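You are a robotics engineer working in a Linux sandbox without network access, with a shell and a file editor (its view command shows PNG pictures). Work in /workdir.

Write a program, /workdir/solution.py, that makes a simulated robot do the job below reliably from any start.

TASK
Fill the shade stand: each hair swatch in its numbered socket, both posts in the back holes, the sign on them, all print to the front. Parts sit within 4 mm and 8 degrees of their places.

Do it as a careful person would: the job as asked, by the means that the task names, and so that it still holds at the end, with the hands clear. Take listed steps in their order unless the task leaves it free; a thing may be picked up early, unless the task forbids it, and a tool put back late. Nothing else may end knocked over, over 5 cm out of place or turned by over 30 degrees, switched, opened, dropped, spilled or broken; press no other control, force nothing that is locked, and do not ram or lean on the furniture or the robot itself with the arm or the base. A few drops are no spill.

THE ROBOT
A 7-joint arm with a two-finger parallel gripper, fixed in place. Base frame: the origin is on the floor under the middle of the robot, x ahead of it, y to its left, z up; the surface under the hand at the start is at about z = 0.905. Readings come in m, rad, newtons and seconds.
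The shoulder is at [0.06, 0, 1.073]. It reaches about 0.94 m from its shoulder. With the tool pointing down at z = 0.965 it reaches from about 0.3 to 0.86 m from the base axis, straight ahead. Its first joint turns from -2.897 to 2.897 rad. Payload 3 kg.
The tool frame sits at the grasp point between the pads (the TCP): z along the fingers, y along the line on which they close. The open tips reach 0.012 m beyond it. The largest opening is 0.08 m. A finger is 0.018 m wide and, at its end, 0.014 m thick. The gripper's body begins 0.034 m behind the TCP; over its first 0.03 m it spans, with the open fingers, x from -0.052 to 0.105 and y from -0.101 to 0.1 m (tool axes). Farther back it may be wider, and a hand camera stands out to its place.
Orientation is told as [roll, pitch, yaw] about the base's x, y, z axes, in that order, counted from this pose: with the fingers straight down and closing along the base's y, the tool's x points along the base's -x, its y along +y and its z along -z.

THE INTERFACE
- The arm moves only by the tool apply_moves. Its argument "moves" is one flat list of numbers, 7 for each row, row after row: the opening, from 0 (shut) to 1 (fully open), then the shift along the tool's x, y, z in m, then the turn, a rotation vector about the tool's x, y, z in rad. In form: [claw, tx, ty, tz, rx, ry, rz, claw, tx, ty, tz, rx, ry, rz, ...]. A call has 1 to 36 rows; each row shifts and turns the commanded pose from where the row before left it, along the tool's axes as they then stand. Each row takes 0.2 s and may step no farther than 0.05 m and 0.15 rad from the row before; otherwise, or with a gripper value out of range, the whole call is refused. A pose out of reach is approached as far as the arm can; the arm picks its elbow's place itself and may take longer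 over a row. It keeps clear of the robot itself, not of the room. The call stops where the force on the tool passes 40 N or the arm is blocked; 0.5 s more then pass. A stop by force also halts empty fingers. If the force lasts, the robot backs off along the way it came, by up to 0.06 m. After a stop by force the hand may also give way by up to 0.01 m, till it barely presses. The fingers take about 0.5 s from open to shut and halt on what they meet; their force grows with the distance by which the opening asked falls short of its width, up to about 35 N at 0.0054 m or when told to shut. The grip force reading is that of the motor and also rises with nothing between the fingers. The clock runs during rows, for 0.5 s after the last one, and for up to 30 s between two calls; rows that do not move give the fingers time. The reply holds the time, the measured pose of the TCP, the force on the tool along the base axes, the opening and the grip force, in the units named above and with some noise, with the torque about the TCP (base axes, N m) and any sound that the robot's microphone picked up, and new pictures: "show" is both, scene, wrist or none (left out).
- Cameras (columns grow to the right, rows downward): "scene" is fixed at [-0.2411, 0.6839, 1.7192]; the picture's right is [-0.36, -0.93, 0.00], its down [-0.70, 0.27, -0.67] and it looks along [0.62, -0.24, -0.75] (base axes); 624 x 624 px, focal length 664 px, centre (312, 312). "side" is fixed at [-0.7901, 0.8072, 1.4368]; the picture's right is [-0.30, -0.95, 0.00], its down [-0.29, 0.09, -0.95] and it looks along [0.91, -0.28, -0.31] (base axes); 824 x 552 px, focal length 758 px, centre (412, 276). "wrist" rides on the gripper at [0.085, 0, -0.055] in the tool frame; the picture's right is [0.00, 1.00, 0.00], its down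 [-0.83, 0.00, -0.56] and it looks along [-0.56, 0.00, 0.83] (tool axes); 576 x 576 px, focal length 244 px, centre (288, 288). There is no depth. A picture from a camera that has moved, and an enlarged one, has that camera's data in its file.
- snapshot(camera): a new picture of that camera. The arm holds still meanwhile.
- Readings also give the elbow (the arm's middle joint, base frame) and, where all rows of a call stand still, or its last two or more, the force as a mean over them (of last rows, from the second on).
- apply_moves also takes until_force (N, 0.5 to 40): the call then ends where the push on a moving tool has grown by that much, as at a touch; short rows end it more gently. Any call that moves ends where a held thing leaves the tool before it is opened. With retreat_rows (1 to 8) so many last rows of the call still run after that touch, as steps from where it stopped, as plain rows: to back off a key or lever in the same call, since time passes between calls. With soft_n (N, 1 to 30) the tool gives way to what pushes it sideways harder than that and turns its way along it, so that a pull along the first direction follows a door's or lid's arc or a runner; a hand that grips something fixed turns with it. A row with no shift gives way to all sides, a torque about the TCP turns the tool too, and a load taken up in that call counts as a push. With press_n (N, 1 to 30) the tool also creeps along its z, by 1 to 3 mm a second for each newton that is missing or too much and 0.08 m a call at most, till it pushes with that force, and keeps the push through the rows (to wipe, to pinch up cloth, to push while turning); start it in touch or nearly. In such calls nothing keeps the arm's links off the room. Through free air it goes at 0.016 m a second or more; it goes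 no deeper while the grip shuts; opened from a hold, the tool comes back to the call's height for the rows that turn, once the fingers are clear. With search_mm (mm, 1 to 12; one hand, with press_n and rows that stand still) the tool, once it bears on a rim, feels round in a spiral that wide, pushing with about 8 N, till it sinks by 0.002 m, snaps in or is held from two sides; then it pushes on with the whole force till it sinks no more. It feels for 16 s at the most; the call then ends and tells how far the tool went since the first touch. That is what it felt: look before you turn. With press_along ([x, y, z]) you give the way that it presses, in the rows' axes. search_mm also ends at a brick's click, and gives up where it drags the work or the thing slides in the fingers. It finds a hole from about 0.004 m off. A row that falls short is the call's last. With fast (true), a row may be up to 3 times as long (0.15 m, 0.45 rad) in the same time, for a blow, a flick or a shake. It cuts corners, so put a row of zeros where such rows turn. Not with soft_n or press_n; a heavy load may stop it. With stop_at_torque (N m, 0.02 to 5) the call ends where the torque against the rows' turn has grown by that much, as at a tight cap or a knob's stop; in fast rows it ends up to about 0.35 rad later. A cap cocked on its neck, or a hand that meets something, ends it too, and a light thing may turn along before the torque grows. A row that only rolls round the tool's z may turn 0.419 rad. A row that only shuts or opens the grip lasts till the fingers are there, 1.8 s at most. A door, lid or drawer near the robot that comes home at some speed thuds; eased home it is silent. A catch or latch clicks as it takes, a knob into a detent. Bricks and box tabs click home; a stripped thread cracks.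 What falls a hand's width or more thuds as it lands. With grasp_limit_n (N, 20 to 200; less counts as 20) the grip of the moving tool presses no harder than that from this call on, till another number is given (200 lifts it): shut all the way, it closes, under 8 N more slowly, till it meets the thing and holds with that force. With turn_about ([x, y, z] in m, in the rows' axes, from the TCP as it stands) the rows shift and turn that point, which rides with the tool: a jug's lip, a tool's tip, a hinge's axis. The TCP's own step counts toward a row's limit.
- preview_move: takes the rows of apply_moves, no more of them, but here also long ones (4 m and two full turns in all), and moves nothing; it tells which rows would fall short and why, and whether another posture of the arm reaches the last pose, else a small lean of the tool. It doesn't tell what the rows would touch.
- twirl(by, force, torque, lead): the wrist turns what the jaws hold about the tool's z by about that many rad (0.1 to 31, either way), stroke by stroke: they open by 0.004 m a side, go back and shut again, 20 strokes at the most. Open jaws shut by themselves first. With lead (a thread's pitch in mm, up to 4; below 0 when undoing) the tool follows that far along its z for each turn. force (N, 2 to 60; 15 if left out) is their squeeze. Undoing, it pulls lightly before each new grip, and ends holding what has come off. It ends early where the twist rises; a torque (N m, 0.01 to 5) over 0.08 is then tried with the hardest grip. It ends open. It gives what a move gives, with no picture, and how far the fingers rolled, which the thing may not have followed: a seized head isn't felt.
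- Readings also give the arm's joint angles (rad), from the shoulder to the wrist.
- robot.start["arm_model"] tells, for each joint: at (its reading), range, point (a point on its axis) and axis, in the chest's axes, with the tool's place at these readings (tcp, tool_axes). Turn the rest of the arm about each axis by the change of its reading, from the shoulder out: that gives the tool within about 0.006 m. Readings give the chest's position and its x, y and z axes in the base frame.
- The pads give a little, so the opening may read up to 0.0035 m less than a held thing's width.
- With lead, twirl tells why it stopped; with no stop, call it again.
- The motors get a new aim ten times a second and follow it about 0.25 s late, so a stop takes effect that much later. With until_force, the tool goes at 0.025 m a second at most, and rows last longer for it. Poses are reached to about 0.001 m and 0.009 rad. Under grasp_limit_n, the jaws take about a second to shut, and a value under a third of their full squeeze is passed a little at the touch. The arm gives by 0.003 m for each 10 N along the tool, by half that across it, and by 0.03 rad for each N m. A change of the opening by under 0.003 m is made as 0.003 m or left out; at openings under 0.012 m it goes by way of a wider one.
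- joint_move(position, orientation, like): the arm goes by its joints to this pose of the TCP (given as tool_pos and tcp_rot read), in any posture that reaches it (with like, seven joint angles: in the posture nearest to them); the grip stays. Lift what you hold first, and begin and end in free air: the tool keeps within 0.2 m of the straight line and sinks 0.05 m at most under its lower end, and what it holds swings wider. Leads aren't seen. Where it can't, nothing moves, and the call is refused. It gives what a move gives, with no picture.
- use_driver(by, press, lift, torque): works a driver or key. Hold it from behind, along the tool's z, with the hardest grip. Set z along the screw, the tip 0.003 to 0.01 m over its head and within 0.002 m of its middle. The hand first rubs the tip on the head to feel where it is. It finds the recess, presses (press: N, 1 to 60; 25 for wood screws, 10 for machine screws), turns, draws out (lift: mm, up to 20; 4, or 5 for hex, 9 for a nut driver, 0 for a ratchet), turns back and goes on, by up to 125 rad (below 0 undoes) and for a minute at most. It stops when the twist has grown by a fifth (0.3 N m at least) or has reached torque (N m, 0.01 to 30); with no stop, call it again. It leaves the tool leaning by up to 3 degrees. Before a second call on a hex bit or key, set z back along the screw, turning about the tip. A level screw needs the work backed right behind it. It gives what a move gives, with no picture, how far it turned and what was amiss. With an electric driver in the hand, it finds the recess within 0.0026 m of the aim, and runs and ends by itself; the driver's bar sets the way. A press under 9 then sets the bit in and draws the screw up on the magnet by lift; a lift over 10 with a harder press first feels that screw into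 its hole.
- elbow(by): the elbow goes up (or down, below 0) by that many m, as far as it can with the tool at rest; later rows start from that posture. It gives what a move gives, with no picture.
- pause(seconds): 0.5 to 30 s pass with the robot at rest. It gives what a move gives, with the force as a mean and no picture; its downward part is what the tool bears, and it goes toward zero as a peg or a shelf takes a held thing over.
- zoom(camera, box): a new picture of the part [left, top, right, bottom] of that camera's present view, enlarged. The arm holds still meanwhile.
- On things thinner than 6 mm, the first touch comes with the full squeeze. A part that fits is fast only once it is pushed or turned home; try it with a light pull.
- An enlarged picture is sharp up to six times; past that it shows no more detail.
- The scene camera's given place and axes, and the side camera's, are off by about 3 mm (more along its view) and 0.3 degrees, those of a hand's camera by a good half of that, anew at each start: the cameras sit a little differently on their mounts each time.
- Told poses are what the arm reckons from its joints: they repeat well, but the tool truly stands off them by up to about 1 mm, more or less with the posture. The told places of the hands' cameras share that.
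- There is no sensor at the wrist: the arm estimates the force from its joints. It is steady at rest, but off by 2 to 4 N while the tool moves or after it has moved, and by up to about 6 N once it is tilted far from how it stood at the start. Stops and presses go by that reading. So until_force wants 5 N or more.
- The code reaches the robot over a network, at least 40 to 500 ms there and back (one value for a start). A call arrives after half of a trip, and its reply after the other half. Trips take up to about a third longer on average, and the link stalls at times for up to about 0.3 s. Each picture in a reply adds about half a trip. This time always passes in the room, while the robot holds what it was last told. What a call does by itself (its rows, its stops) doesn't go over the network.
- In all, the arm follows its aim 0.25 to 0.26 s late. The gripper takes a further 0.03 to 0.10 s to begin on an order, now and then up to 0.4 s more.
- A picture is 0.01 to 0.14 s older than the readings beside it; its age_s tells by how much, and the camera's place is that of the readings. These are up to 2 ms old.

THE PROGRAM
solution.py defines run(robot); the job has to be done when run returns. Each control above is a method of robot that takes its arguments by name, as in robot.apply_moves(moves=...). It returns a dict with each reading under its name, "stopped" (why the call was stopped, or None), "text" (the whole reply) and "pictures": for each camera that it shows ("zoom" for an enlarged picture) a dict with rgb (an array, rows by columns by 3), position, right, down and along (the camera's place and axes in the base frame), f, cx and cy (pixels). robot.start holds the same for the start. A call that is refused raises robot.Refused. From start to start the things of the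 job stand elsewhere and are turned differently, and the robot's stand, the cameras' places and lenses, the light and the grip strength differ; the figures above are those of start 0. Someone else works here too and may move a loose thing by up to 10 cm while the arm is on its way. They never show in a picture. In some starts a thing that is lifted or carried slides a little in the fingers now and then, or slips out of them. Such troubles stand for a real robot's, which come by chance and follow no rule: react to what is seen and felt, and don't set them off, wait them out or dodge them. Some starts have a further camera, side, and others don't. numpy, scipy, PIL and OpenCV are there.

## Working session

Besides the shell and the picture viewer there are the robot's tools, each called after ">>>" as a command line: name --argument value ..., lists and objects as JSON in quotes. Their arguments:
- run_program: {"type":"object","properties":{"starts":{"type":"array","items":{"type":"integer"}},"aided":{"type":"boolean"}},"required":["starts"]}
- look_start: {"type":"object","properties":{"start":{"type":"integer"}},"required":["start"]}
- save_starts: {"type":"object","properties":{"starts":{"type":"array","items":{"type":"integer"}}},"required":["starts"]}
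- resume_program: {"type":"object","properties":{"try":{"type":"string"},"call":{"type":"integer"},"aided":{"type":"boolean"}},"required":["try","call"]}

Start 0 reads:
time: 0.0
tool_pos: [0.4942, 0.2409, 1.2556]
tcp_rot: [0.0, 0.0, 0.0]
contact_force: [0.0, 0.0, 0.0]
torque: [0.0, 0.0, 0.0]
width: 0.08
gripper_force: 0.0
joint angles: [0.457, -0.192, 0.044, 1.81, 0.009, 1.524, 0.499]
elbow: [0.077, 0.0119, 1.3991]
chest position: [0.0, -0.0, 1.0728]
chest axes: [[1.0, 0.0, 0.0], [0.0, 1.0, 0.0], [0.0, 0.0, 1.0]]
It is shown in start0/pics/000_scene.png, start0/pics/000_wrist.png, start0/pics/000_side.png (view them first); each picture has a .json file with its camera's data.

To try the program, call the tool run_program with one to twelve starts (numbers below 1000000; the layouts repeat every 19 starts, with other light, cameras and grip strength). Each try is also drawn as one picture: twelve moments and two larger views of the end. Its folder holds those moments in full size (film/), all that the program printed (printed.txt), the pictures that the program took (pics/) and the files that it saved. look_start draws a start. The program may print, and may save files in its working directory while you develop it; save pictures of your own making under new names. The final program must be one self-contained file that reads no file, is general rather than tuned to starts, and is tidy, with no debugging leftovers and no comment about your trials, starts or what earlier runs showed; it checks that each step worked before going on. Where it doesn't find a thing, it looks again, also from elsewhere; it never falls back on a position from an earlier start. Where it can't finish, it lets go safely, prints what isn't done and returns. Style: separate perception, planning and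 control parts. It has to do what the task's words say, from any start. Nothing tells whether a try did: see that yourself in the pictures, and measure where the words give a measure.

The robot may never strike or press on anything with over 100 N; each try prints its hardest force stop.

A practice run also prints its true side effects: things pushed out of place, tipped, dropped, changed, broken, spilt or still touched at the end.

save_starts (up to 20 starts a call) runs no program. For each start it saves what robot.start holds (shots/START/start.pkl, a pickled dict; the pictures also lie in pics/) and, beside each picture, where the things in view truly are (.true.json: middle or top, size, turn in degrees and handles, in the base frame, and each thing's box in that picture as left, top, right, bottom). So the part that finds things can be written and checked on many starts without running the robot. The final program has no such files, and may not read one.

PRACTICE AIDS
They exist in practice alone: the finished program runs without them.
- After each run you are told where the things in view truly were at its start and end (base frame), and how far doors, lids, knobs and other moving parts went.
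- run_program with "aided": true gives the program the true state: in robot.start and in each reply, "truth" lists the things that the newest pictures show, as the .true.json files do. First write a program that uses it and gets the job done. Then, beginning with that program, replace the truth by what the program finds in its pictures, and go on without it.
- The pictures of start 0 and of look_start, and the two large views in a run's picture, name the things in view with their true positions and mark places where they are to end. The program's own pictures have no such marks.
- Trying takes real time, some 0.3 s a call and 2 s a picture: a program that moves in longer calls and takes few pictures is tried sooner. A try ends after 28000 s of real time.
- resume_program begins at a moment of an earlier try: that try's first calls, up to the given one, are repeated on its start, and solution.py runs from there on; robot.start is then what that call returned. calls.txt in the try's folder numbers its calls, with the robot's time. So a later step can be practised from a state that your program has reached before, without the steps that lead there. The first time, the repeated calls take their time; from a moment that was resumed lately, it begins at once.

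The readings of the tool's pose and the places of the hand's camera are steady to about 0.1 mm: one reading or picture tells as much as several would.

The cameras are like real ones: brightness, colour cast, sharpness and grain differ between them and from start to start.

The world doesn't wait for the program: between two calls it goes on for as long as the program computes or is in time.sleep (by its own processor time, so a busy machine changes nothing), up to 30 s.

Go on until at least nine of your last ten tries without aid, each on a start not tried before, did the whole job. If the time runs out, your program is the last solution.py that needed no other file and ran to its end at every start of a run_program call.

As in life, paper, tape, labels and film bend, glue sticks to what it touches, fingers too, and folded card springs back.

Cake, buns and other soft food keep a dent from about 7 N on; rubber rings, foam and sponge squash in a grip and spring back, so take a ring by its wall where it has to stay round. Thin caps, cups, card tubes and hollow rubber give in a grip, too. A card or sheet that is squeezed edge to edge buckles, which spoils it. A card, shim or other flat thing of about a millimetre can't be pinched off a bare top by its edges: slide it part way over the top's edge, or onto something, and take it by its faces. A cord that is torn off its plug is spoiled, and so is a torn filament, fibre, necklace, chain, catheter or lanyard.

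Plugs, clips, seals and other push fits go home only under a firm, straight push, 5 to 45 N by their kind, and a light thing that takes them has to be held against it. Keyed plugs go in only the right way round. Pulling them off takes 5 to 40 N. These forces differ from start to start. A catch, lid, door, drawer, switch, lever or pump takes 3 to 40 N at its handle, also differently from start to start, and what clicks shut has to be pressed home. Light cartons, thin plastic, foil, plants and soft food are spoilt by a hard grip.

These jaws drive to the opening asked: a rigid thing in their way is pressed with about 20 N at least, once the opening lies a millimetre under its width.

```bash
cd /workdir; ls -laR . | head -50; for f in start0/pics/*.json; do echo $f; cat $f; echo; done; nproc; free -g; python3 -c "import sys,cv2,scipy,numpy; print(sys.version,cv2.__version__,scipy.__version__,numpy.__version__)"
```

```text
.:
total 16
drwxr-xr-x  4 agent agent 4096 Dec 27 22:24 .
drwxr-xr-x 22 root  root  4096 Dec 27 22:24 ..
drwxr-xr-x  2 agent agent 4096 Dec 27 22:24 pics
drwxr-xr-x  3 agent agent 4096 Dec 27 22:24 start0

./pics:
total 8
drwxr-xr-x 2 agent agent 4096 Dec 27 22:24 .
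drwxr-xr-x 4 agent agent 4096 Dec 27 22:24 ..

./start0:
total 12
drwxr-xr-x 3 agent agent 4096 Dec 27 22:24 .
drwxr-xr-x 4 agent agent 4096 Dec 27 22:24 ..
drwxr-xr-x 2 agent agent 4096 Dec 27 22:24 pics

./start0/pics:
total 2176
drwxr-xr-x 2 agent agent   4096 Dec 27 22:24 .
drwxr-xr-x 3 agent agent   4096 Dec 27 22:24 ..
-rw-r--r-- 1 agent agent    198 Jan  1  1970 000_scene.json
-rw-r--r-- 1 agent agent 736433 Jan  1  1970 000_scene.png
-rw-r--r-- 1 agent agent    200 Jan  1  1970 000_side.json
-rw-r--r-- 1 agent agent 914971 Jan  1  1970 000_side.png
-rw-r--r-- 1 agent agent    197 Jan  1  1970 000_wrist.json
-rw-r--r-- 1 agent agent 549217 Jan  1  1970 000_wrist.png
start0/pics/000_scene.json
{"position": [-0.2411, 0.6839, 1.7192], "right": [-0.357, -0.9341, 0.0], "down": [-0.697, 0.2664, -0.6657], "along": [0.6219, -0.2377, -0.7462], "f": 663.6, "cx": 312.0, "cy": 312.0, "age_s": 0.084}
start0/pics/000_side.json
{"position": [-0.7901, 0.8072, 1.4368], "right": [-0.2992, -0.9542, 0.0], "down": [-0.2928, 0.0918, -0.9518], "along": [0.9082, -0.2847, -0.3068], "f": 758.3, "cx": 412.0, "cy": 276.0, "age_s": 0.065}
start0/pics/000_wrist.json
{"position": [0.4096, 0.2409, 1.3093], "right": [-0.0008, 1.0, -0.0013], "down": [0.8265, 0.0013, 0.5628], "along": [0.5628, -0.0006, -0.8265], "f": 244.2, "cx": 288.0, "cy": 288.0, "age_s": 0.049}
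2
               total        used        free      shared  buff/cache   available
Mem:               3           0           3           0           0           3
Swap:              0           0           0
3.13.15 (main, Aug  5 2026, 12:25:43) [GCC 15.3.0] 4.12.0 1.16.1 2.3.5
```

View /workdir/start0/pics/000_scene.png

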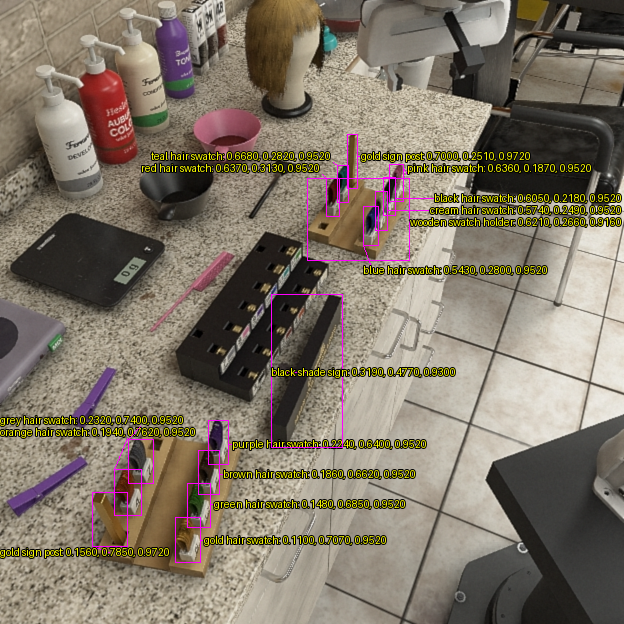

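View /workdir/start0/pics/000_wrist.png

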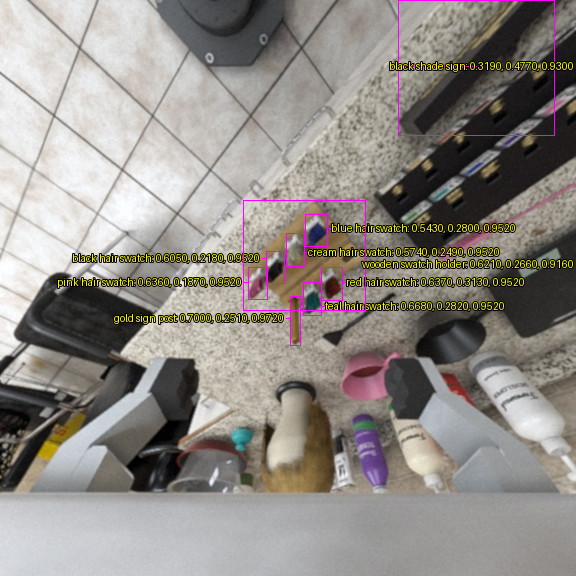

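View /workdir/start0/pics/000_side.png

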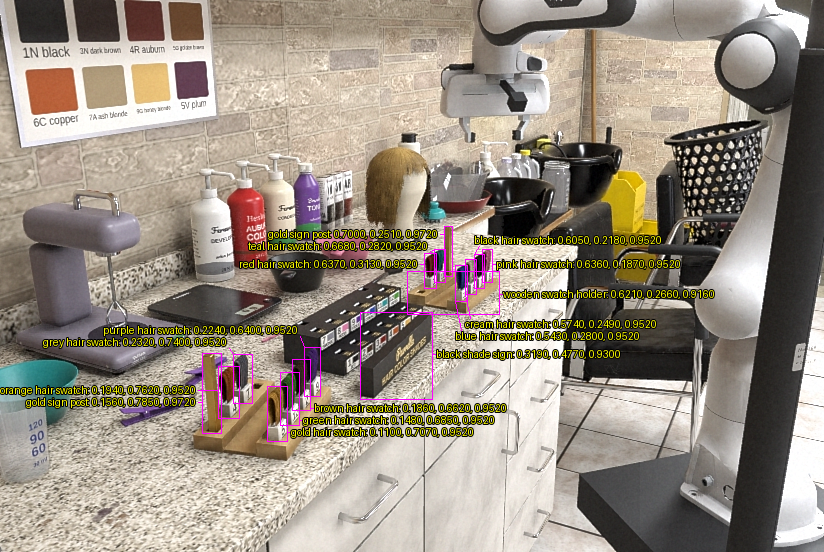

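>>> save_starts --starts '[0,1,2,3,4,5,6,7,8,9,10,11,12,13,14,15,16,17,18]'

```text
shots/0: start.pkl, pics/000_scene.true.json, pics/000_wrist.true.json, pics/000_side.true.json
shots/1: start.pkl, pics/000_scene.true.json, pics/000_wrist.true.json, pics/000_side.true.json
shots/2: start.pkl, pics/000_scene.true.json, pics/000_wrist.true.json, pics/000_side.true.json
shots/3: start.pkl, pics/000_scene.true.json, pics/000_wrist.true.json, pics/000_side.true.json
shots/4: start.pkl, pics/000_scene.true.json, pics/000_wrist.true.json, pics/000_side.true.json
shots/5: start.pkl, pics/000_scene.true.json, pics/000_wrist.true.json, pics/000_side.true.json
shots/6: start.pkl, pics/000_scene.true.json, pics/000_wrist.true.json, pics/000_side.true.json
shots/7: start.pkl, pics/000_scene.true.json, pics/000_wrist.true.json, pics/000_side.true.json
shots/8: start.pkl, pics/000_scene.true.json, pics/000_wrist.true.json, pics/000_side.true.json
shots/9: start.pkl, pics/000_scene.true.json, pics/000_wrist.true.json, pics/000_side.true.json
shots/10: start.pkl, pics/000_scene.true.json, pics/000_wrist.true.json, pics/000_side.true.json
shots/11: start.pkl, pics/000_scene.true.json, pics/000_wrist.true.json, pics/000_side.true.json
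shots/12: start.pkl, pics/000_scene.true.json, pics/000_wrist.true.json, pics/000_side.true.json
shots/13: start.pkl, pics/000_scene.true.json, pics/000_wrist.true.json, pics/000_side.true.json
shots/14: start.pkl, pics/000_scene.true.json, pics/000_wrist.true.json, pics/000_side.true.json
shots/15: start.pkl, pics/000_scene.true.json, pics/000_wrist.true.json, pics/000_side.true.json
shots/16: start.pkl, pics/000_scene.true.json, pics/000_wrist.true.json, pics/000_side.true.json
shots/17: start.pkl, pics/000_scene.true.json, pics/000_wrist.true.json, pics/000_side.true.json
shots/18: start.pkl, pics/000_scene.true.json, pics/000_wrist.true.json, pics/000_side.true.json
```

```bash
cd /workdir; ls -R shots/0; cat shots/0/pics/000_scene.true.json; echo; python3 -c "
import pickle,numpy as np
d=pickle.load(open('shots/0/start.pkl','rb'))
for k,v in d.items():
    if k=='pictures':
        for c,p in v.items(): print(c,{a:(b.shape if a=='rgb' else b) for a,b in p.items()})
    else: print(k,repr(v))
"
```

```text
shots/0:
pics
start.pkl

shots/0/pics:
000_scene.json
000_scene.png
000_scene.true.json
000_side.json
000_side.png
000_side.true.json
000_wrist.json
000_wrist.png
000_wrist.true.json
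{"time_s": 0.0, "things": [{"name": "black hair swatch", "centre": [0.605, 0.218, 0.952], "size": [0.026, 0.016, 0.082], "yaw": -45.0, "tilt": 0, "foot_top_z": [0.911, 0.993], "box": [383, 177, 395, 215]}, {"name": "brown hair swatch", "centre": [0.186, 0.662, 0.952], "size": [0.026, 0.016, 0.082], "yaw": -31.0, "tilt": 0, "foot_top_z": [0.911, 0.993], "box": [198, 450, 219, 494]}, {"name": "red hair swatch", "centre": [0.637, 0.313, 0.952], "size": [0.026, 0.016, 0.082], "yaw": -45.0, "tilt": 0, "foot_top_z": [0.911, 0.992], "box": [326, 178, 339, 216]}, {"name": "orange hair swatch", "centre": [0.194, 0.762, 0.952], "size": [0.026, 0.016, 0.082], "yaw": -31.0, "tilt": 0, "foot_top_z": [0.911, 0.992], "box": [114, 469, 141, 515]}, {"name": "gold hair swatch", "centre": [0.11, 0.707, 0.952], "size": [0.026, 0.016, 0.082], "yaw": -31.0, "tilt": 0, "foot_top_z": [0.911, 0.993], "box": [175, 517, 200, 562]}, {"name": "cream hair swatch", "centre": [0.574, 0.249, 0.952], "size": [0.026, 0.016, 0.082], "yaw": -45.0, "tilt": 0, "foot_top_z": [0.911, 0.993], "box": [375, 191, 387, 230]}, {"name": "grey hair swatch", "centre": [0.232, 0.74, 0.952], "size": [0.026, 0.016, 0.082], "yaw": -31.0, "tilt": 0, "foot_top_z": [0.911, 0.992], "box": [128, 439, 153, 483]}, {"name": "pink hair swatch", "centre": [0.636, 0.187, 0.952], "size": [0.026, 0.016, 0.082], "yaw": -45.0, "tilt": 0, "foot_top_z": [0.911, 0.993], "box": [389, 164, 403, 201]}, {"name": "purple hair swatch", "centre": [0.224, 0.64, 0.952], "size": [0.026, 0.016, 0.082], "yaw": -31.0, "tilt": 0, "foot_top_z": [0.911, 0.993], "box": [208, 420, 228, 464]}, {"name": "blue hair swatch", "centre": [0.543, 0.28, 0.952], "size": [0.026, 0.016, 0.082], "yaw": -45.0, "tilt": 0, "foot_top_z": [0.911, 0.993], "box": [363, 206, 378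, 245]}, {"name": "teal hair swatch", "centre": [0.668, 0.282, 0.952], "size": [0.026, 0.016, 0.082], "yaw": -45.0, "tilt": 0, "foot_top_z": [0.911, 0.992], "box": [337, 165, 348, 202]}, {"name": "green hair swatch", "centre": [0.148, 0.685, 0.952], "size": [0.026, 0.016, 0.082], "yaw": -31.0, "tilt": 0, "foot_top_z": [0.911, 0.993], "box": [187, 483, 210, 527]}, {"name": "gold sign post", "centre": [0.156, 0.785, 0.972], "size": [0.012, 0.012, 0.125], "yaw": -31.0, "tilt": 0, "foot_top_z": [0.91, 1.035], "box": [92, 492, 127, 546]}, {"name": "gold sign post", "centre": [0.7, 0.251, 0.972], "size": [0.012, 0.012, 0.125], "yaw": -45.0, "tilt": 0, "foot_top_z": [0.91, 1.035], "box": [347, 134, 357, 188]}, {"name": "black shade sign", "centre": [0.319, 0.477, 0.93], "size": [0.25, 0.022, 0.05], "yaw": -40.0, "tilt": 0, "foot_top_z": [0.905, 0.955], "box": [271, 294, 342, 447]}, {"name": "wooden swatch holder", "centre": [0.621, 0.266, 0.916], "size": [0.176, 0.132, 0.022], "yaw": -45.0, "tilt": 0, "foot_top_z": [0.905, 0.927], "box": [307, 178, 409, 260]}]}
stopped None
text 'time: 0.0\ntool_pos: [0.4942, 0.2409, 1.2556]\ntcp_rot: [0.0, 0.0, 0.0]\ncontact_force: [0.0, 0.0, 0.0]\ntorque: [0.0, 0.0, 0.0]\nwidth: 0.08\ngripper_force: 0.0\njoint angles: [0.457, -0.192, 0.044, 1.81, 0.009, 1.524, 0.499]\nelbow: [0.077, 0.0119, 1.3991]\nchest position: [0.0, -0.0, 1.0728]\nchest axes: [[1.0, 0.0, 0.0], [0.0, 1.0, 0.0], [0.0, 0.0, 1.0]]'
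time 0.0
tool_pos [0.4942, 0.2409, 1.2556]
tcp_rot [0.0, 0.0, 0.0]
contact_force [0.0, 0.0, 0.0]
torque [0.0, 0.0, 0.0]
width 0.08
gripper_force 0.0
joint angles [0.457, -0.192, 0.044, 1.81, 0.009, 1.524, 0.499]
elbow [0.077, 0.0119, 1.3991]
chest position [0.0, -0.0, 1.0728]
chest axes [[1.0, 0.0, 0.0], [0.0, 1.0, 0.0], [0.0, 0.0, 1.0]]
scene {'position': array([-0.2411,  0.6839,  1.7192]), 'right': array([-0.357 , -0.9341,  0.    ]), 'down': array([-0.697 ,  0.2664, -0.6657]), 'along': array([ 0.6219, -0.2377, -0.7462]), 'f': 663.6, 'cx': 312.0, 'cy': 312.0, 'age_s': 0.084, 'rgb': (624, 624, 3)}
wrist {'position': array([0.4096, 0.2409, 1.3093]), 'right': array([-8.0e-04,  1.0e+00, -1.3e-03]), 'down': array([0.8265, 0.0013, 0.5628]), 'along': array([ 5.628e-01, -6.000e-04, -8.265e-01]), 'f': 244.2, 'cx': 288.0, 'cy': 288.0, 'age_s': 0.049, 'rgb': (576, 576, 3)}
side {'position': array([-0.7901,  0.8072,  1.4368]), 'right': array([-0.2992, -0.9542,  0.    ]), 'down': array([-0.2928,  0.0918, -0.9518]), 'along': array([ 0.9082, -0.2847, -0.3068]), 'f': 758.3, 'cx': 412.0, 'cy': 276.0, 'age_s': 0.065, 'rgb': (552, 824, 3)}
arm_model {'at': [0.45745, -0.19129, 0.04346, 1.81026, 0.00803, 1.5228, 0.49951], 'range': [[-2.86234, 2.86234], [-1.72788, 1.72788], [-2.86234, 2.86234], [0.10472, 3.03687], [-2.86234, 2.86234], [-0.57596, 3.12414], [-3.64774, 2.07694]], 'point': [[0.06, 0.0, 0.0], [0.06, 0.0, 0.0], [0.0061, -0.0265, 0.3102], [0.0771, 0.0124, 0.3259], [0.417, 0.1987, 0.3897], [0.417, 0.1987, 0.3897], [0.4942, 0.2408, 0.2827]], 'axis': [[0.0, 0.0, 1.0], [-0.4417, 0.8972, 0.0], [-0.1705, -0.084, 0.9818], [-0.4795, 0.8775, -0.0082], [0.8767, 0.4786, -0.0484], [-0.4792, 0.8777, -0.0002], [-0.0003, -0.0004, -1.0]], 'slides': [False, False, False, False, False, False, False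], 'tcp': [0.4941, 0.2408, 0.1827], 'tool_axes': [[-1.0, -0.0003, 0.0003], [-0.0003, 1.0, -0.0004], [-0.0003, -0.0004, -1.0]]}
```

```bash
cd /workdir; mkdir -p v; python3 -c "
from PIL import Image
import pickle
for g,rng in enumerate([range(0,6),range(6,12),range(12,19)]):
    W=Image.new('RGB',(624*3,624*((len(rng)+2)//3)))
    for i,s in enumerate(rng):
        d=pickle.load(open(f'shots/{s}/start.pkl','rb'))
        W.paste(Image.fromarray(d['pictures']['scene']['rgb']),((i%3)*624,(i//3)*624))
    W.save(f'v/scenes{g}.png')
"
```

```text
(no output)
```

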